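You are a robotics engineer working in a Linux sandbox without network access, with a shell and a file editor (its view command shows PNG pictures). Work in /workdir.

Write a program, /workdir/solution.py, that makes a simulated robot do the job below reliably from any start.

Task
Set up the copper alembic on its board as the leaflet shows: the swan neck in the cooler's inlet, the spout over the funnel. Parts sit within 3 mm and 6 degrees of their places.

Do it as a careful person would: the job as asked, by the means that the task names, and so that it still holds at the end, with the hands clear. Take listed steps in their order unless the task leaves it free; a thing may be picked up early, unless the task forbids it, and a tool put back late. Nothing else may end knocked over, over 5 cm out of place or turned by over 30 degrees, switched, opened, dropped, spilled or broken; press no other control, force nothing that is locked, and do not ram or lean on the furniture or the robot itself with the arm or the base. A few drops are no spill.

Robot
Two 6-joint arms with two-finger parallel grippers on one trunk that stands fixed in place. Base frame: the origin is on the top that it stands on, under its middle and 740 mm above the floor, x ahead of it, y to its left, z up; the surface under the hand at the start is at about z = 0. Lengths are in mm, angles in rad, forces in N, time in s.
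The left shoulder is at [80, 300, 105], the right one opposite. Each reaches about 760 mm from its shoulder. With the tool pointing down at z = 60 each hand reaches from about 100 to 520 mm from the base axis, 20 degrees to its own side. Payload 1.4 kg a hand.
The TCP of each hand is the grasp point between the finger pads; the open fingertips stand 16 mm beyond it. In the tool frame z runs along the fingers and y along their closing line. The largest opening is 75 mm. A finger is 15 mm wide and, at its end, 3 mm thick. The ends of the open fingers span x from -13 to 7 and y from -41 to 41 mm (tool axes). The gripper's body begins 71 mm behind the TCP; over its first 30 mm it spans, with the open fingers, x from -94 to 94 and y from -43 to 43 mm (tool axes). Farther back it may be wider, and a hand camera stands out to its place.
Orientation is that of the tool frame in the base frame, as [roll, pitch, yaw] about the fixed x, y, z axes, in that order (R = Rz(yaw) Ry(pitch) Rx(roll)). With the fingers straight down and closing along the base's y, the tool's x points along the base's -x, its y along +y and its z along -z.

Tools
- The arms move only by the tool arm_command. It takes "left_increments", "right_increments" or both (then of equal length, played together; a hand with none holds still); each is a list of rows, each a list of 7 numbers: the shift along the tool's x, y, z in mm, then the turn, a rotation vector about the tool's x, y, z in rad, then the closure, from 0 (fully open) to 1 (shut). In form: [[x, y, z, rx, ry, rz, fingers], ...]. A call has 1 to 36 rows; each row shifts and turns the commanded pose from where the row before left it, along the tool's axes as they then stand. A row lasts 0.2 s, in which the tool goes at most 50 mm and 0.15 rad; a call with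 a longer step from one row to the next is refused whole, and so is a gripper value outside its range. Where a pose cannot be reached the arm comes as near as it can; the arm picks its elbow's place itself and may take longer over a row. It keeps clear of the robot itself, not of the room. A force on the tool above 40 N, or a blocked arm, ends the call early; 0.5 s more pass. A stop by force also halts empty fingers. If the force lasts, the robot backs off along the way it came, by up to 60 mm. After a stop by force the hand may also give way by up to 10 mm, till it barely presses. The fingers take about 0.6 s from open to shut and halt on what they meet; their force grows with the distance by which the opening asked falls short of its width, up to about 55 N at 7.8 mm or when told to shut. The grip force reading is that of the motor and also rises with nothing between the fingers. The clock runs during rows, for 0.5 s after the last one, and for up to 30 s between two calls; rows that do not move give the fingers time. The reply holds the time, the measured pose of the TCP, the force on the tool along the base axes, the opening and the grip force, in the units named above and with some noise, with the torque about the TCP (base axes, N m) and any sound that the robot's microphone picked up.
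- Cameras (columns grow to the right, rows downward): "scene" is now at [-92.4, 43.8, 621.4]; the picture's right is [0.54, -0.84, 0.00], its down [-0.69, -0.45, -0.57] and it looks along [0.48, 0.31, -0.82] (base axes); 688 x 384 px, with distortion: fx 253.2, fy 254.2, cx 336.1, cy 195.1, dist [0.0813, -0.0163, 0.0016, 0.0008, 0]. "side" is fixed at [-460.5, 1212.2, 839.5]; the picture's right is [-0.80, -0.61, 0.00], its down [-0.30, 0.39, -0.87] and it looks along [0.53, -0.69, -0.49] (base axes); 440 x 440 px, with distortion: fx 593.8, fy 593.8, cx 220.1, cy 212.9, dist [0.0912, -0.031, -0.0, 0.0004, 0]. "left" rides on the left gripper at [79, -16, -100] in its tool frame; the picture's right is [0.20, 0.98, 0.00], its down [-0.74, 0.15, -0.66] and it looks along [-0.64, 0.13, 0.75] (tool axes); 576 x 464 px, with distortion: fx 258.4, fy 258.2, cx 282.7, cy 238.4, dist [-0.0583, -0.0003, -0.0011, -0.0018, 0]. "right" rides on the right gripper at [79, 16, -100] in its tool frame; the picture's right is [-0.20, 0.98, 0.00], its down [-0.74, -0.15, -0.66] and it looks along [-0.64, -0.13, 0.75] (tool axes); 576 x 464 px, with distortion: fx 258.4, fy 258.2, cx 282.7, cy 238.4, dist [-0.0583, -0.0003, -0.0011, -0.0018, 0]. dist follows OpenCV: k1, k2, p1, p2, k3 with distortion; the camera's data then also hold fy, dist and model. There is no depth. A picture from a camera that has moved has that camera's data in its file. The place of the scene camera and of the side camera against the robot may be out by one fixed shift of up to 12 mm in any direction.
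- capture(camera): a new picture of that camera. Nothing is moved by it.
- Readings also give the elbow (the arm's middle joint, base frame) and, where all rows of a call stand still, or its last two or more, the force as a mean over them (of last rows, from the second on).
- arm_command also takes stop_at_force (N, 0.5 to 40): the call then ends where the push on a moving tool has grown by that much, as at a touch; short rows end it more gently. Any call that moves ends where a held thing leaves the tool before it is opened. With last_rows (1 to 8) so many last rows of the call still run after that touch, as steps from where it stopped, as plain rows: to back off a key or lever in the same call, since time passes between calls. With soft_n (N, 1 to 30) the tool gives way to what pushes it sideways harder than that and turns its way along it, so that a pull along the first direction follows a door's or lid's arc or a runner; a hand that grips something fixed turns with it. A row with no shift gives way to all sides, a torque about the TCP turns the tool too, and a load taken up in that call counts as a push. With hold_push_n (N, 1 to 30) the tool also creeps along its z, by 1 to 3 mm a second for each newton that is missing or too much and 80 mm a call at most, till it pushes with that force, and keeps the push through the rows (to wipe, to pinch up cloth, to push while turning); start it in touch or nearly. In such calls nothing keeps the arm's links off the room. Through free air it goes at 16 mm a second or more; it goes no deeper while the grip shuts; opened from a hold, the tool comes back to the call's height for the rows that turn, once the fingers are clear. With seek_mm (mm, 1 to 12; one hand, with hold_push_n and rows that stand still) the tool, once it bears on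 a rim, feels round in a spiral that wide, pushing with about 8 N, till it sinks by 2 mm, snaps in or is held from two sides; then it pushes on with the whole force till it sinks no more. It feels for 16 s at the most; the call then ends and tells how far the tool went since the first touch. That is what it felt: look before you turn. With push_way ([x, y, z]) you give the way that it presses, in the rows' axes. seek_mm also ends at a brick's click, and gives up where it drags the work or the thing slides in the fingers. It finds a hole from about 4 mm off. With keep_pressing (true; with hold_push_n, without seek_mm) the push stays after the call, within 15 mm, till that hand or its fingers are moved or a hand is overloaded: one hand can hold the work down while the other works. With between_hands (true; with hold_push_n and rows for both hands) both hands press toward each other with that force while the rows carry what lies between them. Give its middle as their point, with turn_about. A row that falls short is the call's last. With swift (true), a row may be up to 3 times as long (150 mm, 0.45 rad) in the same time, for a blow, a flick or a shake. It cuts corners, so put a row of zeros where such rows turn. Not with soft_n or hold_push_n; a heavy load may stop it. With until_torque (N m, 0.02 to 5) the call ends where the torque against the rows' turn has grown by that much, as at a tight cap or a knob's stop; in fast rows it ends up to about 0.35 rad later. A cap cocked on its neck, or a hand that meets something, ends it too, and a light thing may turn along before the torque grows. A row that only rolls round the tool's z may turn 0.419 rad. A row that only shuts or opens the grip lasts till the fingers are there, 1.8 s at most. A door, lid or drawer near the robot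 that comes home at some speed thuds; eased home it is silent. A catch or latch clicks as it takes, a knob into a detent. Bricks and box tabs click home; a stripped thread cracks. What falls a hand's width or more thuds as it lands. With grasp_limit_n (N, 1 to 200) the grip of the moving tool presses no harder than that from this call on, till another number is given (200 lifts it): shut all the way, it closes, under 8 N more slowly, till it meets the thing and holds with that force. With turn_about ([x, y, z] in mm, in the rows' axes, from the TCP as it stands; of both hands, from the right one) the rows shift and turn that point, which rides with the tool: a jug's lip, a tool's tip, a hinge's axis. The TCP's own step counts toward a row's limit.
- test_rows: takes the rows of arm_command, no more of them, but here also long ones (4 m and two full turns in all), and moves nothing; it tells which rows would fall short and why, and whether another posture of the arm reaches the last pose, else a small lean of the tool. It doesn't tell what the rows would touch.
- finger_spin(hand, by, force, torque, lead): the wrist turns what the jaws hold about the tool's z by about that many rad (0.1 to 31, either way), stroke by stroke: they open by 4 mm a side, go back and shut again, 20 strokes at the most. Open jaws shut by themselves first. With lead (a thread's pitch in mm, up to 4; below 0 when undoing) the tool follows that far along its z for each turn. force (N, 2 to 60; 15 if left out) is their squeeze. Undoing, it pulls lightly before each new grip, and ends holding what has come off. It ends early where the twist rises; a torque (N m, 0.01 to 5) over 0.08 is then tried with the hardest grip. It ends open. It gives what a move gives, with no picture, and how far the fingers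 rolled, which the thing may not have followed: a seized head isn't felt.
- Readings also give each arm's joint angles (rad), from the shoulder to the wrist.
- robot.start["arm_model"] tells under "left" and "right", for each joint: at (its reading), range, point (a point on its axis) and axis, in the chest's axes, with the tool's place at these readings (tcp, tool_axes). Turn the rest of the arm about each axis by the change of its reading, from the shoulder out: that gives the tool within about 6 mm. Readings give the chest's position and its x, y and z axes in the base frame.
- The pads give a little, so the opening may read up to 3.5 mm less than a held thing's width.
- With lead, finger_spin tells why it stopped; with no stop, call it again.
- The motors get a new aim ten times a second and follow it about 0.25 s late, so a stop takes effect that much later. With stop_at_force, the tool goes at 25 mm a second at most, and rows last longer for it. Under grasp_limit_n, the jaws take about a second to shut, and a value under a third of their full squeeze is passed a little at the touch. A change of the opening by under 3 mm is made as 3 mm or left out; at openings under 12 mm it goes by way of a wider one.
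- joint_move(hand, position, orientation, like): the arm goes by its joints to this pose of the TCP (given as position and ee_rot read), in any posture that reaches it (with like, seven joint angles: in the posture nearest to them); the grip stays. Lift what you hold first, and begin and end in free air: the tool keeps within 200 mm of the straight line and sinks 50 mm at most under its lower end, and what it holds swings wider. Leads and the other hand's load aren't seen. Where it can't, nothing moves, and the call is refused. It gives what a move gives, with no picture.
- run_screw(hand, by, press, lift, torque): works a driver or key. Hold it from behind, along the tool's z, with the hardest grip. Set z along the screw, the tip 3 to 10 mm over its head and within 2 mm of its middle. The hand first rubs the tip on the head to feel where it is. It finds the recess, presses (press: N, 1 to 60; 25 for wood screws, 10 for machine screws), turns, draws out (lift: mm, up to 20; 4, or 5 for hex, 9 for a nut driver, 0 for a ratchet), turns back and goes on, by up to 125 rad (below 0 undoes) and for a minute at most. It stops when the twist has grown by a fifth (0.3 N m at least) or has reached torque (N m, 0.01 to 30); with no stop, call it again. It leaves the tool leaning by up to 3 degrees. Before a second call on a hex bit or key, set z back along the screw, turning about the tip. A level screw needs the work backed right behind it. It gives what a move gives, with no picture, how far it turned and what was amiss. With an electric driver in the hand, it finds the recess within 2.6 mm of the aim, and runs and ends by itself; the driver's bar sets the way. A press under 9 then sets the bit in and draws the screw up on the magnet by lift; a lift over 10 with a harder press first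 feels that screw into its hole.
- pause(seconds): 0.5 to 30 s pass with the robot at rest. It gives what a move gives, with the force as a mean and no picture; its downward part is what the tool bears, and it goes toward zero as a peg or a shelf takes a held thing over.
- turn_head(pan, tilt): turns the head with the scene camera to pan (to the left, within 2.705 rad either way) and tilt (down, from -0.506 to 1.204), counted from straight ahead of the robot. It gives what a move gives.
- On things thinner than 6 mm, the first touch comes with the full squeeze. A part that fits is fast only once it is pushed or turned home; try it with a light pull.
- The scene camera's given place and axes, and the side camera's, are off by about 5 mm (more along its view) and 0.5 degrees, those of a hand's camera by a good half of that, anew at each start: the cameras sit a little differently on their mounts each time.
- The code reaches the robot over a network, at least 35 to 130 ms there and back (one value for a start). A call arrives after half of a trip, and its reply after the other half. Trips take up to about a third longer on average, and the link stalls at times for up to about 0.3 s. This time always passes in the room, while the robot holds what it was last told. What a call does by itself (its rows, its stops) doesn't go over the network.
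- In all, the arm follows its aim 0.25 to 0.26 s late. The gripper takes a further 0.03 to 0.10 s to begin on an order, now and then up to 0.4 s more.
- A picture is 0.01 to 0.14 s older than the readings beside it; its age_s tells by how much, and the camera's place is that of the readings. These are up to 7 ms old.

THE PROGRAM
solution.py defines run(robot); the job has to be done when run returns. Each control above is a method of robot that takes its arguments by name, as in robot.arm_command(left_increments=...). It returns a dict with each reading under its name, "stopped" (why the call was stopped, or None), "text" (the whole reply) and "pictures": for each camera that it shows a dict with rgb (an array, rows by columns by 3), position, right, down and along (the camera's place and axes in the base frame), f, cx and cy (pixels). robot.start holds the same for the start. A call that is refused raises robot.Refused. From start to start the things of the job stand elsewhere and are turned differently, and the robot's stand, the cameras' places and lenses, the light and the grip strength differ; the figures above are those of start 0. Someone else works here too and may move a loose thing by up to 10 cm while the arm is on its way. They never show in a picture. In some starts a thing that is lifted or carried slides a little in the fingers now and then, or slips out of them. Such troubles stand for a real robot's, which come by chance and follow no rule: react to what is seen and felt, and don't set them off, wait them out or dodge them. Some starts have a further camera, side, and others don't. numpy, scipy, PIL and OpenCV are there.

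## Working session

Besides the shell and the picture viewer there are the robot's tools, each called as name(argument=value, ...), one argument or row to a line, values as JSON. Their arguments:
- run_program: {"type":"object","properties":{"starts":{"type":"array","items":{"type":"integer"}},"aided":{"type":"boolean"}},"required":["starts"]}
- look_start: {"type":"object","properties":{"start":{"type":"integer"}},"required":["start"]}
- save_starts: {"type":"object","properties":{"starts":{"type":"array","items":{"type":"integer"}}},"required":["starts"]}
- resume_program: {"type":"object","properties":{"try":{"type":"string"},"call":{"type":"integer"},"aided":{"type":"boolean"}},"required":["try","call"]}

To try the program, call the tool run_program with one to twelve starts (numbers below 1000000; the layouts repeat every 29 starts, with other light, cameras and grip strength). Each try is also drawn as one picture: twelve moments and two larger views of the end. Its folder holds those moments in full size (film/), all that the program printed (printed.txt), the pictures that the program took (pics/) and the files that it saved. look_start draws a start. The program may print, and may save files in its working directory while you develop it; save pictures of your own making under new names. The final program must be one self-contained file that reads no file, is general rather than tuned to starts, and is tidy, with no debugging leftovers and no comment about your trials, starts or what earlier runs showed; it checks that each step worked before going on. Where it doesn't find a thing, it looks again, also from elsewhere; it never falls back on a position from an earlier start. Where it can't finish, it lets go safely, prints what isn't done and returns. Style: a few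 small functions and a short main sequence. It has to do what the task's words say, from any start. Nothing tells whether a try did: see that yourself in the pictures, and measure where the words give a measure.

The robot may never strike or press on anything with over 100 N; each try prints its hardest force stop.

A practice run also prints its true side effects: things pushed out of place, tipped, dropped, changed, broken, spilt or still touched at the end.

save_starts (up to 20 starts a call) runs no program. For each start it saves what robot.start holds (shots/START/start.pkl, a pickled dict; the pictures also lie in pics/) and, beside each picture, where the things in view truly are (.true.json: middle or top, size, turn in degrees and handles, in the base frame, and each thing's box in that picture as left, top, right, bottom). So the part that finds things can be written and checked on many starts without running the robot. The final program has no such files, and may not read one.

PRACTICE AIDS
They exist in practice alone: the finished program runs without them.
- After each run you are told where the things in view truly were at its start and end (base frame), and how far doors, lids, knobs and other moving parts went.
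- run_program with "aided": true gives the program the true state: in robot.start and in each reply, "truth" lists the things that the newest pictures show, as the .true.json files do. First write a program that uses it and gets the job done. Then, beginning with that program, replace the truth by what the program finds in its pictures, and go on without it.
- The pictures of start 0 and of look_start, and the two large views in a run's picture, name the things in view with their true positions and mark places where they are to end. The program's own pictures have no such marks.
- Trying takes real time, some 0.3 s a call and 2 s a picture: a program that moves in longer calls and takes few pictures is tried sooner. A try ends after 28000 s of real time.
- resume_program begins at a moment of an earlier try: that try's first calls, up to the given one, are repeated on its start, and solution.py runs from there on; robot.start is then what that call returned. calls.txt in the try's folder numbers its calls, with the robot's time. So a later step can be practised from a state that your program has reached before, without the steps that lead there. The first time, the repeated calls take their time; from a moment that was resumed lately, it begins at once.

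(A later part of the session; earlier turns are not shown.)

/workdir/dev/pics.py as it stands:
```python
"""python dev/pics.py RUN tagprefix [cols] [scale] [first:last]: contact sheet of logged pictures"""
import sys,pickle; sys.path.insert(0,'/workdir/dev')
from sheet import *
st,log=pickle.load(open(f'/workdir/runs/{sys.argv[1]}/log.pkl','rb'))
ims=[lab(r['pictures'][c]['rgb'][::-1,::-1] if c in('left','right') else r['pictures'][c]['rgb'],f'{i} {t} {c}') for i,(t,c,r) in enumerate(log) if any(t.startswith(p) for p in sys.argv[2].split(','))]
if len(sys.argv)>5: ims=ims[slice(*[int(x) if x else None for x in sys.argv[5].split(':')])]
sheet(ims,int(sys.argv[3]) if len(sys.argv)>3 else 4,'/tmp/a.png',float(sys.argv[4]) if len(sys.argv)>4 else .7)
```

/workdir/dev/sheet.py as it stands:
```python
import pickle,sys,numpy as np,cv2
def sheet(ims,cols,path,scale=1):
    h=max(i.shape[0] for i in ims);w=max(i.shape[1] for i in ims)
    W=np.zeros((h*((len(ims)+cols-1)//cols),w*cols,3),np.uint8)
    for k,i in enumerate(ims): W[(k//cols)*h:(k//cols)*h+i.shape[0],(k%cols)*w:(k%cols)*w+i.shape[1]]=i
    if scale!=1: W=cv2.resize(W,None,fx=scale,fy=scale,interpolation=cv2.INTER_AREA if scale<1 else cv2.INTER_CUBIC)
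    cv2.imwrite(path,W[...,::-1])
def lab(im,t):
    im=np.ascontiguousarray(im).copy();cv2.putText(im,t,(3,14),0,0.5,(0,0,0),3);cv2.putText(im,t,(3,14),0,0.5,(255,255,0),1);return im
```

run_program(
  starts=[153,156,128,129,132,134],
  aided=true,
)

```text
start 153: the program ran to its end; ended at 1364 s after 851 calls; force stops 0; side effects: none; picture: runs/029_start153/film.png
truly, at the start (base frame, mm): still board middle [263.0, -337.0, 12.0], turned 0.0 degrees; spirit burner middle [81.0, -124.0, 26.0], turned 104.0 degrees; burner tripod middle [360.0, -29.0, 40.0], turned -129.0 degrees; copper pot middle [114.0, 118.0, 46.0], turned 62.0 degrees; herb sieve middle [329.0, 102.0, 21.0], turned -21.0 degrees; herb column middle [308.0, -184.0, 31.0], turned -38.0 degrees; cooler pillar middle [467.0, -643.0, 84.0], turned -83.0 degrees; receiver bottle middle [329.0, -509.0, 30.0], turned -122.0 degrees; small funnel middle [219.0, -532.0, 42.0], turned -78.0 degrees; coil cooler middle [321.0, -683.0, 50.0], turned -162.0 degrees; swan neck helmet middle [486.0, -594.0, 52.0], turned -58.0 degrees; still thermometer middle [231.0, -590.0, 58.0], turned -78.0 degrees; essence phial middle [369.0, 275.0, 38.0], turned -90.0 degrees; essence phial middle [369.0, 335.0, 38.0], turned -90.0 degrees; essence phial middle [369.0, 215.0, 38.0], turned -90.0 degrees; essence phial middle [307.0, 275.0, 38.0], turned -90.0 degrees
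truly, at the end (base frame, mm): still board middle [263.0, -337.0, 12.0], turned 0.0 degrees; spirit burner middle [193.0, -317.0, 41.0], turned 24.0 degrees; burner tripod middle [193.0, -318.0, 51.0], turned 120.0 degrees; copper pot middle [192.0, -318.0, 129.0], turned 23.0 degrees; herb sieve middle [193.0, -318.0, 180.0], turned -90.0 degrees; herb column middle [193.0, -318.0, 197.0], turned -68.0 degrees; cooler pillar middle [338.0, -317.0, 67.0], turned -114.0 degrees; receiver bottle middle [339.0, -373.0, 45.0], turned -32.0 degrees; small funnel middle [338.0, -374.0, 77.0], turned -100.0 degrees; coil cooler middle [337.0, -333.0, 163.0], turned 0.0 degrees; swan neck helmet middle [253.0, -317.0, 240.0], turned 1.0 degrees; still thermometer middle [192.0, -318.0, 298.0], turned 81.0 degrees; essence phial middle [307.0, 275.0, 38.0], turned -90.0 degrees; essence phial middle [307.0, 335.0, 38.0], turned -90.0 degrees; essence phial middle [369.0, 275.0, 38.0], turned -90.0 degrees; essence phial middle [369.0, 335.0, 38.0], turned -90.0 degrees
   [58 put burner] stopped in row 4 (right hand): the held thing left the tool; the commanded pose is now the measured one
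burner: stopped in row 4 (right hand): the held thing left the tool; the commanded pose is now the measured one
   [187 put pot] stopped in row 5 (right hand): the held thing left the tool; the commanded pose is now the measured one
pot: stopped in row 5 (right hand): the held thing left the tool; the commanded pose is now the measured one
The alembic is set up.
calls 851 pics 219 1326s

start 156: the program ran to its end; ended at 1257 s after 705 calls; force stops 0; side effects: none; picture: runs/029_start156/film.png
truly, at the start (base frame, mm): still board middle [265.0, -223.0, 12.0], turned -172.0 degrees; spirit burner middle [49.0, -131.0, 26.0], turned -29.0 degrees; burner tripod middle [287.0, -27.0, 40.0], turned -100.0 degrees; copper pot middle [207.0, 162.0, 46.0], turned 49.0 degrees; herb sieve middle [348.0, 145.0, 21.0], turned 87.0 degrees; herb column middle [414.0, -74.0, 31.0], turned -93.0 degrees; cooler pillar middle [429.0, -491.0, 84.0], turned -90.0 degrees; receiver bottle middle [318.0, -453.0, 30.0], turned 68.0 degrees; small funnel middle [172.0, -370.0, 42.0], turned -68.0 degrees; coil cooler middle [353.0, -600.0, 50.0], turned 29.0 degrees; swan neck helmet middle [595.0, -484.0, 30.0], turned -7.0 degrees; still thermometer middle [195.0, -426.0, 58.0], turned -68.0 degrees; essence phial middle [307.0, 315.0, 38.0], turned -90.0 degrees; essence phial middle [245.0, 315.0, 38.0], turned -90.0 degrees; essence phial middle [369.0, 315.0, 38.0], turned -90.0 degrees; essence phial middle [307.0, 375.0, 38.0], turned -90.0 degrees
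truly, at the end (base frame, mm): still board middle [265.0, -223.0, 12.0], turned -172.0 degrees; spirit burner middle [337.0, -233.0, 41.0], turned -101.0 degrees; burner tripod middle [337.0, -234.0, 51.0], turned -172.0 degrees; copper pot middle [337.0, -233.0, 129.0], turned -13.0 degrees; herb sieve middle [337.0, -233.0, 180.0], turned 45.0 degrees; herb column middle [337.0, -233.0, 197.0], turned -107.0 degrees; cooler pillar middle [193.0, -253.0, 67.0], turned -72.0 degrees; receiver bottle middle [185.0, -197.0, 45.0], turned -111.0 degrees; small funnel middle [185.0, -196.0, 77.0], turned 78.0 degrees; coil cooler middle [191.0, -236.0, 163.0], turned -172.0 degrees; swan neck helmet middle [278.0, -241.0, 240.0], turned -172.0 degrees; still thermometer middle [337.0, -233.0, 298.0], turned -59.0 degrees; stepped side middle [430.0, 315.0, 92.0], turned 180.0 degrees; essence phial middle [307.0, 315.0, 38.0], turned -90.0 degrees; essence phial middle [369.0, 315.0, 38.0], turned -90.0 degrees; essence phial middle [307.0, 375.0, 38.0], turned -90.0 degrees
bottle: no free way
bottle: no free way
bottle: no free way
bottle: no free way
bottle: no free way
The alembic is set up.
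calls 705 pics 177 1390s

start 128: the program ran to its end; ended at 1349 s after 821 calls; force stops 0; side effects: none; picture: runs/029_start128/film.png
truly, at the start (base frame, mm): still board middle [346.0, -327.0, 12.0], turned -95.0 degrees; spirit burner middle [428.0, -72.0, 26.0], turned -81.0 degrees; burner tripod middle [147.0, -130.0, 40.0], turned 157.0 degrees; copper pot middle [152.0, 67.0, 46.0], turned 74.0 degrees; herb sieve middle [313.0, 59.0, 21.0], turned -167.0 degrees; herb column middle [477.0, 18.0, 31.0], turned 4.0 degrees; cooler pillar middle [390.0, -719.0, 84.0], turned -95.0 degrees; receiver bottle middle [243.0, -560.0, 30.0], turned -111.0 degrees; small funnel middle [108.0, -486.0, 42.0], turned -60.0 degrees; coil cooler middle [294.0, -717.0, 50.0], turned -8.0 degrees; swan neck helmet middle [419.0, -676.0, 52.0], turned -70.0 degrees; still thermometer middle [138.0, -538.0, 58.0], turned -60.0 degrees; essence phial middle [369.0, 275.0, 38.0], turned -90.0 degrees; essence phial middle [369.0, 335.0, 38.0], turned -90.0 degrees; essence phial middle [369.0, 215.0, 38.0], turned -90.0 degrees; essence phial middle [307.0, 275.0, 38.0], turned -90.0 degrees
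truly, at the end (base frame, mm): still board middle [346.0, -327.0, 12.0], turned -95.0 degrees; spirit burner middle [373.0, -260.0, 41.0], turned -107.0 degrees; burner tripod middle [372.0, -260.0, 51.0], turned 145.0 degrees; copper pot middle [373.0, -259.0, 129.0], turned 8.0 degrees; herb sieve middle [372.0, -259.0, 180.0], turned 148.0 degrees; herb column middle [372.0, -259.0, 197.0], turned -9.0 degrees; cooler pillar middle [359.0, -404.0, 67.0], turned -58.0 degrees; receiver bottle middle [301.0, -398.0, 45.0], turned -75.0 degrees; small funnel middle [302.0, -399.0, 77.0], turned 14.0 degrees; coil cooler middle [342.0, -401.0, 163.0], turned -95.0 degrees; swan neck helmet middle [367.0, -319.0, 240.0], turned -95.0 degrees; still thermometer middle [373.0, -259.0, 298.0], turned 44.0 degrees; essence phial middle [307.0, 275.0, 38.0], turned -90.0 degrees; essence phial middle [307.0, 335.0, 38.0], turned -90.0 degrees; essence phial middle [369.0, 275.0, 38.0], turned -90.0 degrees; essence phial middle [369.0, 335.0, 38.0], turned -90.0 degrees
   [279 put column] stopped in row 7 (right hand): the held thing left the tool; the commanded pose is now the measured one
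column: stopped in row 7 (right hand): the held thing left the tool; the commanded pose is now the measured one
cooler: the cooler is not seen
The alembic is set up.
calls 821 pics 210 1380s

start 129: the program ran to its end; ended at 1600 s after 692 calls; force stops 0; side effects: none; picture: runs/029_start129/film.png
truly, at the start (base frame, mm): still board middle [259.0, 207.0, 12.0], turned 97.0 degrees; spirit burner middle [405.0, 349.0, 26.0], turned 129.0 degrees; burner tripod middle [289.0, 440.0, 40.0], turned -118.0 degrees; copper pot middle [93.0, 545.0, 46.0], turned 134.0 degrees; herb sieve middle [497.0, 528.0, 21.0], turned -76.0 degrees; herb column middle [354.0, 630.0, 31.0], turned 125.0 degrees; cooler pillar middle [373.0, -99.0, 84.0], turned -85.0 degrees; receiver bottle middle [266.0, -4.0, 30.0], turned -125.0 degrees; small funnel middle [137.0, 14.0, 42.0], turned -60.0 degrees; coil cooler middle [184.0, -154.0, 50.0], turned -79.0 degrees; swan neck helmet middle [467.0, -266.0, 30.0], turned -77.0 degrees; still thermometer middle [167.0, -38.0, 58.0], turned -60.0 degrees; leaflet middle [591.0, 158.0, 133.0], turned -90.0 degrees; helmet rest middle [369.0, -44.0, 20.0], turned -85.0 degrees; glass rest middle [152.0, -12.0, 20.0], turned -60.0 degrees; stepped side middle [430.0, 715.0, 92.0], turned 180.0 degrees
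truly, at the end (base frame, mm): still board middle [259.0, 207.0, 12.0], turned 97.0 degrees; spirit burner middle [248.0, 135.0, 41.0], turned -124.0 degrees; burner tripod middle [248.0, 134.0, 51.0], turned -142.0 degrees; copper pot middle [248.0, 135.0, 129.0], turned 11.0 degrees; herb sieve middle [248.0, 134.0, 180.0], turned -149.0 degrees; herb column middle [249.0, 134.0, 197.0], turned 71.0 degrees; cooler pillar middle [373.0, -99.0, 84.0], turned -85.0 degrees; receiver bottle middle [266.0, -4.0, 30.0], turned -125.0 degrees; small funnel middle [137.0, 14.0, 42.0], turned -60.0 degrees; coil cooler middle [184.0, -154.0, 50.0], turned -79.0 degrees; swan neck helmet middle [467.0, -266.0, 30.0], turned -77.0 degrees; still thermometer middle [167.0, -38.0, 58.0], turned -60.0 degrees
burner: the helmet rest is not seen
burner: the helmet rest is not seen
burner: the pillar is not seen
tripod: the tripod is not seen
pillar: the pillar is not seen
pillar: the pillar is not seen
pillar: the pillar is not seen
pillar: the pillar is not seen
pillar: the pillar is not seen
pillar: the pillar is not seen
pillar: the pillar is not seen
pillar: the pillar is not seen
pillar: the pillar is not seen
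pillar: the pillar is not seen
pillar: the pillar is not seen
pillar: the pillar is not seen
pillar: the pillar needs another grasp
pillar: the pillar is not seen
Stopped: the pillar could not be seated. Not in place: pillar, bottle, funnel, cooler, helmet, thermometer
calls 692 pics 229 1435s

start 132: the program ran to its end; ended at 1283 s after 815 calls; force stops 0; side effects: none; picture: runs/029_start132/film.png
truly, at the start (base frame, mm): still board middle [341.0, -289.0, 12.0], turned -97.0 degrees; spirit burner middle [587.0, 55.0, 26.0], turned 11.0 degrees; burner tripod middle [293.0, -56.0, 40.0], turned -97.0 degrees; copper pot middle [169.0, 37.0, 46.0], turned 177.0 degrees; herb sieve middle [366.0, 91.0, 21.0], turned 86.0 degrees; herb column middle [409.0, -70.0, 31.0], turned -89.0 degrees; cooler pillar middle [368.0, -611.0, 84.0], turned -93.0 degrees; receiver bottle middle [113.0, -481.0, 30.0], turned 109.0 degrees; small funnel middle [225.0, -531.0, 42.0], turned -109.0 degrees; coil cooler middle [140.0, -712.0, 50.0], turned 14.0 degrees; swan neck helmet middle [515.0, -602.0, 30.0], turned 14.0 degrees; still thermometer middle [205.0, -587.0, 58.0], turned -109.0 degrees; essence phial middle [369.0, 275.0, 38.0], turned -90.0 degrees; essence phial middle [369.0, 335.0, 38.0], turned -90.0 degrees; essence phial middle [369.0, 215.0, 38.0], turned -90.0 degrees; essence phial middle [307.0, 275.0, 38.0], turned -90.0 degrees
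truly, at the end (base frame, mm): still board middle [341.0, -289.0, 12.0], turned -97.0 degrees; spirit burner middle [369.0, -222.0, 41.0], turned 8.0 degrees; burner tripod middle [370.0, -222.0, 51.0], turned -97.0 degrees; copper pot middle [369.0, -222.0, 129.0], turned 122.0 degrees; herb sieve middle [369.0, -222.0, 180.0], turned 50.0 degrees; herb column middle [368.0, -222.0, 197.0], turned -86.0 degrees; cooler pillar middle [353.0, -366.0, 67.0], turned -69.0 degrees; receiver bottle middle [295.0, -359.0, 45.0], turned -161.0 degrees; small funnel middle [295.0, -359.0, 77.0], turned -66.0 degrees; coil cooler middle [336.0, -364.0, 163.0], turned -97.0 degrees; swan neck helmet middle [362.0, -282.0, 240.0], turned -96.0 degrees; still thermometer middle [368.0, -222.0, 298.0], turned -33.0 degrees; essence phial middle [307.0, 275.0, 38.0], turned -90.0 degrees; essence phial middle [307.0, 335.0, 38.0], turned -90.0 degrees; essence phial middle [369.0, 275.0, 38.0], turned -90.0 degrees; essence phial middle [369.0, 335.0, 38.0], turned -90.0 degrees
burner: the burner is not seen
The alembic is set up.
calls 815 pics 208 1362s

start 134: the program ran to its end; ended at 1299 s after 813 calls; force stops 0; side effects: none; picture: runs/029_start134/film.png
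truly, at the start (base frame, mm): still board middle [307.0, 222.0, 12.0], turned -100.0 degrees; spirit burner middle [342.0, 607.0, 26.0], turned 108.0 degrees; burner tripod middle [356.0, 489.0, 40.0], turned -44.0 degrees; copper pot middle [164.0, 582.0, 46.0], turned -90.0 degrees; herb sieve middle [193.0, 441.0, 21.0], turned -56.0 degrees; herb column middle [527.0, 504.0, 31.0], turned -25.0 degrees; cooler pillar middle [394.0, -111.0, 84.0], turned -95.0 degrees; receiver bottle middle [138.0, 136.0, 30.0], turned -6.0 degrees; small funnel middle [142.0, -11.0, 42.0], turned -98.0 degrees; coil cooler middle [211.0, -240.0, 50.0], turned 4.0 degrees; swan neck helmet middle [582.0, -59.0, 30.0], turned 20.0 degrees; still thermometer middle [133.0, -70.0, 58.0], turned -98.0 degrees; leaflet middle [567.0, 230.0, 133.0], turned -91.0 degrees; helmet rest middle [398.0, -56.0, 20.0], turned -95.0 degrees; glass rest middle [137.0, -41.0, 20.0], turned -98.0 degrees; stepped side middle [430.0, 715.0, 92.0], turned 180.0 degrees
truly, at the end (base frame, mm): still board middle [307.0, 222.0, 12.0], turned -100.0 degrees; spirit burner middle [339.0, 288.0, 41.0], turned 16.0 degrees; burner tripod middle [339.0, 287.0, 51.0], turned -100.0 degrees; copper pot middle [339.0, 288.0, 129.0], turned 168.0 degrees; herb sieve middle [338.0, 287.0, 180.0], turned -136.0 degrees; herb column middle [338.0, 288.0, 197.0], turned 5.0 degrees; cooler pillar middle [313.0, 145.0, 67.0], turned -62.0 degrees; receiver bottle middle [257.0, 156.0, 45.0], turned -19.0 degrees; small funnel middle [258.0, 155.0, 77.0], turned -59.0 degrees; coil cooler middle [298.0, 148.0, 163.0], turned -101.0 degrees; swan neck helmet middle [328.0, 229.0, 240.0], turned -100.0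 degrees; still thermometer middle [339.0, 288.0, 298.0], turned -1.0 degrees; leaflet middle [567.0, 230.0, 133.0], turned -91.0 degrees
pot: the pot is not seen
The alembic is set up.
calls 813 pics 205 1253s
```

```bash
cd /workdir; head -75 runs/029_start129/trace.txt | cut -c1-120; sed -n '/take pillar/,$p' runs/029_start129/trace.txt | grep "guess\|--" | head -24 | cut -c1-120; export OMP_NUM_THREADS=1; ulimit -v 1900000; timeout 100 python dev/pics.py 029_start129 "survey,seek" 4 .8 0:16
```

```text
-- seek board call 8 pic 3
   guess 202 [253.6 214.5   0.   97.6] on None
-- seek leaflet call 8 pic 3
   guess 137 [592.7 162.8   0.   -0. ] on None
-- seek other kit call 8 pic 3
   guess -86 [ 346.2 -454.6    0.     5.3] on None
-- seek other kit call 22 pic 8
   guess 94 [420.2 726.3   0.    0.3] on None
-- seek pot call 22 pic 8
   guess 122 [ 85.8 549.3   0.    0. ] on None
-- seek helmet rest call 22 pic 8
   guess 6 [362.6 -50.3   0.   67.3] on None
   guess -2 [163.1 -21.6   0.  120.8] on None
   guess 13 [144.2  12.8   0.  120.7] on None
   guess 23 [144.6  12.7   0.  120.6] on None
   guess 17 [144.8  12.8   0.  120.6] on None
   guess 20 [144.7  13.4   0.  120.6] on None
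      weak helmet rest 81 0.19 slip 1 pic 13
      weak helmet rest 110 0.34 slip 1 pic 13
-- seek glass rest call 37 pic 13
   guess 57 [354.5 -19.    0.   95.1] on None
   guess 54 [361.7 -70.3   0.   94.8] on None
-- seek tripod call 40 pic 14
   guess 268 [286.7 441.    0.    2.2] on None
-- seek pillar call 40 pic 14
   guess 61 [ 399.9 -128.7    0.    -0. ] on None
      weak pillar 50 0.17 slip 1 pic 14
      weak pillar 73 0.26 slip 1 pic 14
-- seek helmet call 40 pic 14
   guess 179 [ 455.3 -223.2   -4.7  -77.3] on None
-- seek cooler call 40 pic 14
   guess 55 [ 200.6 -162.8    0.   -78.4] on None
   guess 67 [ 202.2 -162.1    0.   -81.3] on None
-- seek column call 43 pic 15
   guess 69 [361.5 615.8   0.   -0. ] on None
-- seek sieve call 43 pic 15
   guess 77 [511.  518.5   0.   -0. ] on None
-- seek bottle call 43 pic 15
   guess 115 [271.5 -13.6   0.   -0. ] on None
-- seek funnel call 43 pic 15
   guess -77 [361.2 -47.9  19.8  94.3] on glass rest
   guess -76 [ 361.8 -118.2   17.1  -85.9] on glass rest
   guess -77 [ 362.2 -118.1   17.8  -85.8] on glass rest
   guess -76 [ 362.1 -118.    17.9  -85.8] on glass rest
   guess -76 [ 361.9 -118.5   17.4  -85.7] on glass rest
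   guess -79 [361.9 -49.   19.8  94.2] on glass rest
   guess -77 [ 361.8 -118.5   17.   -85.8] on glass rest
-- seek thermometer call 58 pic 20
   guess 16 [ 375.4 -117.    10.1  -85.9] on glass rest
   guess 9 [ 376.2 -117.7    9.9  -85.9] on glass rest
   guess 11 [ 375.1 -117.4    9.6  -85.7] on glass rest
   guess 5 [ 369.9 -113.7    8.5  -85.6] on glass rest
   guess 13 [ 371.1 -117.9    8.3  -85.8] on glass rest
   guess 7 [ 373.2 -112.6    8.1  -85.5] on glass rest
   guess 18 [ 371.9 -112.3    8.1  -85.5] on glass rest
      weak thermometer 55 0.41 slip 1 pic 26
      weak thermometer 50 0.39 slip 1 pic 26
      weak thermometer 55 0.34 slip 1 pic 26
      weak thermometer 53 0.27 slip 1 pic 26
-- seek burner call 76 pic 26
   guess 84 [411.2 335.8   0.   -0.4] on None
      weak helmet rest 60 0.29 slip 1 pic 27
-- recover the helmet rest is not seen call 78 pic 27
-- seek helmet rest call 84 pic 30
   guess 4 [ 385.6 -437.8    0.   179.1] on None
   guess 3 [175.3 -38.3   0.  119.9] on None
   guess 17 [150.9   4.2   0.  119.6] on None
   guess 10 [150.4   4.7   0.  119.6] on None
   guess 12 [150.4   4.7   0.  119.6] on None
   guess 14 [150.    4.6   0.  119.7] on None
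   guess 13 [149.9   4.6   0.  119.7] on None
      weak helmet rest 107 0.19 slip 1 pic 36
      weak helmet rest 60 0.30 slip 1 pic 37
-- recover the helmet rest is not seen call 104 pic 37
-- seek helmet rest call 110 pic 40
-- take pillar call 452 pic 136
-- recover the pillar is not seen call 458 pic 138
-- seek pillar call 465 pic 141
   guess 45 [ 399.4 -111.6    0.     0.1] on None
   guess 52 [ 398.5 -113.6   -0.     0. ] on None
-- take pillar call 470 pic 143
-- recover the pillar is not seen call 476 pic 145
-- seek pillar call 483 pic 148
   guess 46 [ 398.3 -113.7    0.     0. ] on None
   guess 45 [ 398.4 -113.5    0.    -0. ] on None
-- take pillar call 488 pic 150
-- recover the pillar is not seen call 494 pic 152
-- seek pillar call 501 pic 155
   guess 49 [ 398.2 -113.8    0.    -0.1] on None
   guess 33 [ 398.3 -113.8    0.    -0.1] on None
   guess 44 [ 399.1 -112.6    0.     0. ] on None
-- take pillar call 509 pic 158
-- recover the pillar is not seen call 515 pic 160
-- seek pillar call 522 pic 163
   guess 49 [ 398.1 -113.7    0.    -0.1] on None
   guess 51 [ 398.3 -113.8    0.    -0. ] on None
-- take pillar call 527 pic 165
-- recover the pillar is not seen call 533 pic 167
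-- seek pillar call 540 pic 170
```

```bash
cd /workdir; ls; ls src dev; wc -l src/*
```

```text
dev
pics
runs
shots
solution.py
src
start0
truth.pkl
dev:
__pycache__
aid.py
asm.py
at.py
ba.py
build.py
calib1.py
calib2.py
calib3.py
calib4.py
collect.py
colour.py
ed.py
est.py
ex.py
fd.py
fing.py
fitall.py
fitunder.py
ft.py
geo.py
geo2.py
helm.py
ident.py
kin.py
lay.py
meet.py
mkV.py
near.py
pics.py
plan2.py
plantest.py
plot.py
prop.py
rect.py
rep.py
replay.py
rv.py
selfc.py
sheet.py
show.py
slides.py
sol.py
surv.py
tru.py
views.py
vis.py
watch.py

src:
01_math.py
02_shapes.py
03_parts.py
04_kin.py
05_picture.py
05b_colour.py
06_fit.py
07_arm.py
08_bench.py
09_find.py
10_plan.py
11_handle.py
12_task.py
   94 src/01_math.py
  202 src/02_shapes.py
  121 src/03_parts.py
  121 src/04_kin.py
  177 src/05_picture.py
   51 src/05b_colour.py
  132 src/06_fit.py
  214 src/07_arm.py
  208 src/08_bench.py
  155 src/09_find.py
  164 src/10_plan.py
  140 src/11_handle.py
  169 src/12_task.py
 1948 total
```

```bash
cd /workdir; cat src/08_bench.py src/09_find.py
```

```text
# ---------------------------------------------------------------- what is known of the things, and looking at them

STANDING = np.array([1, 1, .001, .0002, .0002, .012])
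SEATED = np.array([.7, .7, .5, .008, .008, .02])
HELD = np.array([.8, .5, .8, .012, .025, .012])
SLIDING = np.array([2, .4, 2, .01, .04, .01])
CONVINCING = .36


class Missing(Trouble):
    """A thing is not where it was last seen."""

    def __init__(self, thing):
        super().__init__(f'the {thing.name} is not seen')
        self.thing = thing


class Thing:
    """Something on the table. Its place is on the table, on another thing or in a hand, or None while it is not known."""

    def __init__(self, name):
        self.name, self.kind, self.body = name, KINDS[name], KINDS[name].body
        self.place = self.wander = self.pivot = self.origin = None
        self.alarms, self.attempts, self.dropped, self.installed = 0, 0, False, False

    def chain(self, state):
        return state[self].chain(state)

    def put(self, estimate, parent, T, doubt, wander, pivot=np.eye(4)):
        """Gives it a new place; `wander` is how far it may shift there between two looks."""
        self.place, self.wander, self.pivot = Place(estimate, parent, T, doubt, pivot), wander, pivot


@dataclass
class Shot:
    """A picture, its camera and moment, and the robot as (body, pose in the camera's frame) pairs."""
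    picture: Picture
    camera: Place
    moment: Moment
    robot: list

    @property
    def pose(self):
        return self.camera.chain(self.moment.state)[0]


class Bench:
    def __init__(self, robot):
        self.robot, self.readings, self.estimate = robot, dict(robot.start), Estimate()
        self.things, self.floor = {name: Thing(name) for name in KINDS}, 0.
        self.arms = [Arm(self, hand) for hand in SIDE]
        head = Head(self.estimate, None, np.eye(4), [7] * 3 + [1e-4] * 3)
        self.camera, self.moment = Place(self.estimate, head, np.eye(4), [4, 4, 7] + [.008] * 3), None

    def order(self, control, **arguments):
        try:
            self.readings, self.moment = getattr(self.robot, control)(**arguments), None
        except self.robot.Refused as refusal:
            raise Blocked(str(refusal)) from refusal

    def known(self):
        return [thing for thing in self.things.values() if thing.place]

    def other(self, arm):
        return self.arms[arm is self.arms[0]]

    def holder(self, thing):
        return next((arm for arm in self.arms if arm.load is thing), None)

    def state(self):
        return {arm.hand: arm.q for arm in self.arms} | {thing: thing.place for thing in self.known()}

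    def pose(self, thing):
        return thing.chain(self.state())[0]

    def bodies(self, *left_out):
        state = self.state()
        return [(thing.body, thing.chain(state)[0]) for thing in self.known() if thing not in left_out]

    def obstacles(self, arm, *left_out):
        return self.bodies(*left_out) + self.other(arm).bodies(self.other(arm).q)

    def robot_from(self, camera, arm=None):
        """The robot as it hides things from a camera at this pose, the scene camera or an arm's."""
        own = [(body, inv(arm.camera.local())) for body in (fingers(round(arm.width, 1)), PALM)] if arm else []
        rest = TRUNK + [part for other in self.arms if other is not arm for part in other.bodies(other.q)]
        return own + [(body, inv(camera) @ T) for body, T in rest if arm or body is not POST]

    def shoot(self, arm=None):
        name, camera = (arm.hand, arm.camera) if arm else ('scene', self.camera)
        picture = Picture(self.robot.capture(camera=name)['pictures'][name])
        if not self.moment:
            self.moment = Moment(self.state())
            self.estimate.moments.append(self.moment)
            self.estimate.solve()
        self.moment.state.update(self.state() if arm else self.state() | {'head': picture.given})
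        return Shot(picture, camera, self.moment, self.robot_from(camera.chain(self.moment.state)[0], arm))

    def hiding(self, shot, *left_out):
        """What may hide a thing in a shot, as (body, pose in the camera's frame) pairs."""
        back = inv(shot.pose)
        return shot.robot + [(body, back @ T) for body, T in self.bodies(*left_out)]

    def learn_mount(self, arm, shot):
        """Finds how the camera sits on the hand from the outlines of the open fingers."""
        def usable(edges):
            return (edges[:, RIM] > 0) & (edges[:, 2] > -35) & (np.abs(edges[:, TANGENT][:, 2]) > .3)

        expected, slope = shot.moment.relative(arm.camera, arm.tool)
        match = track(shot.picture, fingers(OPENING), expected, slope @ self.estimate.covariance @ slope.T, usable=usable)
        if match.quality > .5:
            shot.moment.sightings.append((arm.camera, arm.tool, match.T, tempered(match, fingers(OPENING)) / 4))
            self.estimate.solve()

    def match(self, shot, thing, slip=1):
        """A thing's fit to a shot, with the pose at which it was expected there and that pose's covariance."""
        expected, slope = shot.moment.relative(shot.camera, thing)
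        covariance = slope @ self.estimate.covariance @ slope.T
        swing = adjoint(expected @ thing.pivot) * thing.wander * slip
        return track(shot.picture, thing.body, expected, 2 * covariance + swing @ swing.T, self.hiding(shot, thing)), expected, covariance

    def bears_out(self, shot, thing, match):
        """Whether a fit shows that the thing is there; for a thing with faint edges its colour counts too."""
        return match.quality > CONVINCING or (thing.kind.mirrors and match.quality > .15
                                              and Colours(shot, self.hiding(shot, thing)).share(thing.body, match.T) > .55)

    def loosen(self, shot, thing, slip, turn=np.eye(4)):
        """Forgets how exactly a thing that has shifted sat on its parent."""
        thing.put(self.estimate, thing.place.parent, thing.place.local() @ turn, 2 * slip * thing.wander, thing.wander, inv(turn) @ thing.pivot)
        shot.moment.state[thing] = thing.place

    def follow_turn(self, shots, thing):
        """Notices if a part has turned about its own axis, which its round outline does not show."""
        turns, scores = spin('z', np.linspace(-.45, .45, 19)), np.zeros(19)
        for shot in shots:
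            (match, expected, _), hiding = self.match(shot, thing, 3), self.hiding(shot, thing)
            seen = match.T @ spin('z', heading(inv(match.T) @ expected))
            scores += [detail_evidence(shot.picture, thing.body, seen @ turn, hiding) for turn in turns]
        if scores.max() > max(*scores[8:11], 0) * 1.3 + 6:
            self.loosen(shots[0], thing, 3, turns[scores.argmax()])

    def sight(self, shot, thing, slip=1):
        """Takes a thing's fit to a shot into the estimate; False if it is not there, None if it is not in view."""
        match, expected, covariance = self.match(shot, thing, slip)
        if self.holder(thing) and match.count >= 25 and match.quality < .55:
            wider = self.match(shot, thing, 5)[0]
            match, slip = (wider, 5) if wider.quality > match.quality + .1 else (match, slip)
        if match.count < 25 or not self.bears_out(shot, thing, match):
            return None if match.count < 25 else False
        information = tempered(match, thing.body) / (1 if match.quality > CONVINCING else 16)
        surprise = to_twist(match.T @ inv(expected))
        if surprise @ np.linalg.solve(np.eye(6) + information @ covariance, information) @ surprise > 25:
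            self.loosen(shot, thing, slip)
        shot.moment.sightings.append((shot.camera, thing, match.T, information))
        self.estimate.solve()
        return True

    def look(self, arms, things):
        """Looks at things, most closely at the last, with these arms' cameras; raises if one that they should show is not there."""
        shots = [self.shoot(arm) for arm in arms]
        for thing in things:
            if thing is things[-1] and thing.kind.twins > 2:
                self.follow_turn(shots, thing)
            for slip in (1, 5):
                seen = [self.sight(shot, thing, slip) for shot in shots]
                if any(seen) or False not in seen:
                    break
            else:
                raise Missing(thing)

    def head_shot(self, pan):
        self.order('turn_head', pan=float(pan), tilt=.9)
        return self.shoot()

    def review(self, point):
        """Turns the scene camera toward a point; raises if a loose thing on the table is not at its place."""
        shot = self.head_shot(np.arctan2(point[1], point[0] + 400))
        for thing in self.known():
            if not (thing.place.parent or thing.kind.facing or thing.alarms > 1):
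                match = self.match(shot, thing)[0]
                if match.count > 22 and not self.bears_out(shot, thing, match):
                    thing.alarms += 1
                    raise Missing(thing)

    def view(self, arm, points, reach, unlike=(), ignored=(), expected=()):
        """Brings an arm's camera to where it sees these points well, from a direction unlike the given ones.
        Ignored things hide nothing; expected (body, pose) pairs count as if they were there."""
        count, middle, mount = 4000, points.mean(0), arm.camera.local()
        turns = aim(arm.bearing(middle) + RANDOM.uniform(-1.4, 1.4, count), RANDOM.uniform(-.2, 1.7, count)) @ spin('z', RANDOM.uniform(-2, 2, count))
        distance = reach * RANDOM.uniform(1, 1.5, count) ** 2
        rays = unit(RANDOM.uniform((-.4, -.55, 1), (.4, -.25, 1), (count, 3))) * distance[:, None]
        poses = shift(*middle) @ turns
        poses[:, :3, 3] = np.einsum('nij,nj->ni', poses[:, :3], np.c_[-apply(mount, rays), np.ones(count)])
        q, cameras = arm.tool.readings(poses), poses @ mount
        ways = unit(cameras[:, :3, 3] - middle)
        novelty = np.min([np.sqrt(1 - (ways @ way) ** 2) for way in unlike] + [np.ones(count)], axis=0)
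        merit = (slack(q) > .12) * (poses[:, 0, 3] > 40) * novelty * np.sqrt(reach / distance) * np.clip(ways[:, 2] + .5, 0, 1)
        usable = np.argsort(-merit)[:min(400, np.count_nonzero(merit))]
        usable = usable[arm.clearance(q[usable], self.obstacles(arm, arm.load) + list(expected)) > 32][:40]

        def rating(i):
            hiding = self.robot_from(cameras[i], arm) + [(body, inv(cameras[i]) @ T) for body, T in self.bodies(*ignored) + list(expected)]
            return merit[i] * unhidden(apply(inv(cameras[i]), points), hiding, 3).mean() ** 2

        for best in sorted(usable, key=rating, reverse=True)[:3]:
            with suppress(NoWay):
                return arm.travel(q[best])
        raise NoWay('no place from which to look')
# ---------------------------------------------------------------- finding a thing by its colours and its edges

LOOSELY = np.array([3, 3, 1.5, .04, .04, .1])


def has_fallen(T):
    return lean(T) > .3


def pivot_of(body, T):
    """The frame on a body in which the doubt of its pose is given."""
    return pose(T[:3, :3].T, body.middle) if has_fallen(T) else np.eye(4)


@dataclass
class Guess:
    """A pose on the table, its doubt, what it rests on, and by how many edge points the shots speak for it.
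    Its fits are (shot's number, pose in that camera's frame) pairs, best first."""
    T: np.ndarray
    doubt: np.ndarray
    parent: Thing = None
    evidence: float = 0.
    fits: tuple = ()


class Search:
    """The search for one thing in some shots."""

    def __init__(self, bench, thing, shots):
        self.bench, self.thing, self.kind, self.shots = bench, thing, thing.kind, shots
        self.rest = bench.things[self.kind.home[0]] if self.kind.home else None
        self.hiding = [bench.hiding(shot, thing) for shot in shots]
        self.board = bench.things['board']
        grounds = [self.board] if thing.dropped else []
        self.colours = [Colours(shot, bench.hiding(shot, thing, self.rest, *grounds),
                                [(ground.body, inv(shot.pose) @ bench.pose(ground)) for ground in grounds]) for shot in shots]
        self.layers = {}

    def layer(self, height):
        """How much the shots show each of the thing's tones over each cell of the table, at this height."""
        if height in self.layers:
            return self.layers[height]
        tones = {tone for _, tones in probes(self.thing.body) for tone in tones}
        totals, count = np.zeros((len(tones), *FIELD.shape[:2]), 'f4'), 0
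        for shot, colours in zip(self.shots, self.colours):
            cells = apply(inv(shot.pose), FIELD[::4, ::4] + (1.5 * CELL, 1.5 * CELL, height))
            pixels, weight = [cv2.resize(grid.astype('f4'), FIELD.shape[1::-1]) for grid in (shot.picture.project(cells), norm(cells) ** -2)]
            images = [np.float32(1 - .7 * colours.covered), *map(colours.image, tones)]
            shown, *values = [cv2.remap(image, pixels, None, cv2.INTER_LINEAR) for image in images]
            totals, count = totals + np.array(values) * weight * shown, count + weight * shown
        return self.layers.setdefault(height, dict(zip(tones, np.float32((totals + 3e-8) / (count + 1e-7)))))

    def by_colour(self, stances, on_board):
        """Poses in these stances, on or anywhere round the board, at which the shots show the thing's colours, best first."""
        def share(stance, points, tones):
            cells = np.round(apply(stance, points) / (CELL, CELL, 8)).astype(int)
            return sum(np.roll(self.layer(8 * z)[tone], (-x, -y), (0, 1)) for (x, y, z), tone in zip(cells, tones)) / len(cells)

        best, which, stances = np.zeros(FIELD.shape[:2], 'f4'), np.zeros(FIELD.shape[:2], int), shift(z=BOARD_TOP * on_board) @ stances
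        for i, stance in enumerate(stances):
            own, filled, around = [share(stance, *probe) for probe in probes(self.thing.body)]
            score = (own + .1 * filled) * filled ** 2 * around
            best, which = np.maximum(best, score), np.where(score > best, i, which)
        if self.board.place:
            board = self.bench.pose(self.board)
            best *= self.board.body.distance(apply(inv(board), FIELD + (0, 0, 4))) < 0 if on_board else np.abs(FIELD[..., 1] - board[1, 3]) < self.kind.stray
        peaks = np.argwhere((best == cv2.dilate(best, np.ones((7, 7)))) & (best > .005))
        return [shift(*FIELD[x, y]) @ stances[which[x, y]] for x, y in sorted(peaks, key=lambda peak: -best[tuple(peak)])]

    def has_room(self, T):
        carried = [other for other in self.bench.known() if other.place.parent is self.thing]
        points = apply(T, probes(self.thing.body)[0][0])
        taken = gaps(points[:, None], np.zeros(1), self.bench.bodies(self.thing, self.rest, *carried) + TRUNK, -np.inf) < -2
        return (taken | (points[:, 0] < FIELD[0, 0, 0]) | (points[:, 0] > FIELD[-1, 0, 0])).mean() < .1

    def likely(self):
        """Guesses at the places where the thing was, where it is kept, and where it may have dropped in."""
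        bench, thing = self.bench, self.thing
        found = [Guess(bench.pose(thing), 3 * thing.wander, thing.place.parent)] if thing.place else []
        if self.rest and self.rest.place:
            homes = bench.pose(self.rest) @ spin('z', np.array([0, np.pi])) @ self.kind.home[1]
            found += [Guess(T, LOOSELY, self.rest) for T in homes if self.has_room(T)]
        if thing.dropped:
            found.append(Guess(seat_of(bench, thing), LOOSELY, bench.things[self.kind.support]))
        return found

    def guesses(self):
        kind, reach, found = self.kind, min(20, 3 + self.thing.body.radius / 8), self.likely()
        stances = kind.stances + (kind.fallen if self.thing.dropped else ())
        for stance, on_board in product(stances, range(1 + self.thing.dropped)):
            if kind.facing:
                turns = spin('z', np.linspace(-.16, .16, 5))
            elif has_fallen(stance) and lean(stance) < 3.1:
                turns = spin('z', np.arange(24) * np.pi / 12)
            else:
                turns = kind.turns(int(np.clip(kind.body.radius, 36, 72)) // max(kind.symmetry, 1))
            doubt = np.r_[reach, reach, (4, .05, .05) if lean(stance) else STANDING[2:5], .04 if kind.facing else .12]
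            spots = filter(self.has_room, self.by_colour(turns @ stance, on_board))
            found += [Guess(T, doubt) for T in islice(spots, max(2, (6 if kind.support else 10) // len(stances)))]
        return found

    def fit(self, i, guess):
        """The evidence of one shot for a guess, and the pose that it shows."""
        shot, body = self.shots[i], self.thing.body
        camera, slope = shot.camera.chain(shot.moment.state)
        slope, swing = adjoint(inv(camera)) @ slope, adjoint(inv(camera) @ guess.T @ pivot_of(body, guess.T)) * guess.doubt
        covariance = 2 * slope @ self.bench.estimate.covariance @ slope.T + swing @ swing.T
        match = track(shot.picture, body, inv(camera) @ guess.T, covariance, self.hiding[i])
        return match.count * (match.quality * min(1, 2.5 * self.colours[i].share(body, match.T)) - .3), i, match.T

    def weigh(self, guess):
        """The guess with the evidence of the shots that show most of it, moved to where the best of them shows it."""
        def size(i):
            points = apply(inv(self.shots[i].pose) @ guess.T, self.thing.body.skin[::7])
            columns, rows = self.shots[i].picture.project(points[self.shots[i].picture.shows(points)]).astype(int).T
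            return (~self.colours[i].covered[rows, columns]).sum() / norm(points.mean(0))

        chosen = sorted(range(len(self.shots)), key=size, reverse=True)[:4]
        fits = sorted((self.fit(i, guess) for i in chosen), key=lambda fit: -fit[0])
        moved = to_twist(inv(guess.T) @ self.shots[fits[0][1]].pose @ fits[0][2]) * (guess.doubt > .01)
        return Guess(guess.T @ to_pose(moved), guess.doubt, guess.parent, sum(fit[0] for fit in fits), [fit[1:] for fit in fits if fit[0] > 0])

    def truly_turned(self, guess):
        """The guess in the turn that the shape's details bear out, and no surer than that turn is."""
        def evidence(turn, i, seen):
            T = seen @ spin('z', heading(inv(self.shots[i].pose @ seen) @ guess.T)) @ turn
            return detail_evidence(self.shots[i].picture, self.thing.body, T, self.hiding[i])

        count, turns = self.kind.twins, self.kind.turns(self.kind.twins)
        scores = np.array([sum(evidence(turn, *fit) for fit in guess.fits) for turn in turns])
        rival = scores[np.abs(wrap(np.arange(count) - scores.argmax(), count)) > 4 * (count > 8)].max()
        return replace(guess, T=guess.T @ turns[scores.argmax()], evidence=min(guess.evidence, 5 * (scores.max() - rival)))

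    def best(self):
        guess = max(map(self.weigh, self.guesses()), key=lambda guess: guess.evidence, default=Guess(None, None))
        return self.truly_turned(guess) if self.kind.twins > 1 and guess.fits else guess

    def least_seen(self):
        """The free spot round the board that the shots show worst."""
        middle = self.bench.pose(self.board)[1, 3] if self.board.place else 0
        spots = RANDOM.uniform((40, middle - 450, 25), (520, middle + 450, 25), (400, 3))
        spots, seen = spots[gaps(spots[:, None], np.zeros(1), self.bench.bodies() + TRUNK, -np.inf) > 22], 0
        for shot, hiding in zip(self.shots, self.hiding):
            points = apply(inv(shot.pose), spots)
            seen += shot.picture.shows(points) * unhidden(points, hiding, 10) / norm(points) ** 2
        return spots[seen.argmin()]

    def accept(self, guess):
        bench, thing, T = self.bench, self.thing, guess.T
        thing.put(bench.estimate, guess.parent, inv(bench.pose(guess.parent)) @ T if guess.parent else T,
                  np.r_[guess.doubt[:5], .06], STANDING if guess.doubt[2] < .1 else SEATED, pivot_of(thing.body, T))
        for shot in (self.shots[i] for i, _ in guess.fits):
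            shot.moment.sightings = [sighting for sighting in shot.moment.sightings if sighting[1] is not thing]
            shot.moment.state.update({other: other.place for other in (thing, guess.parent) if other})
            bench.sight(shot, thing)
```

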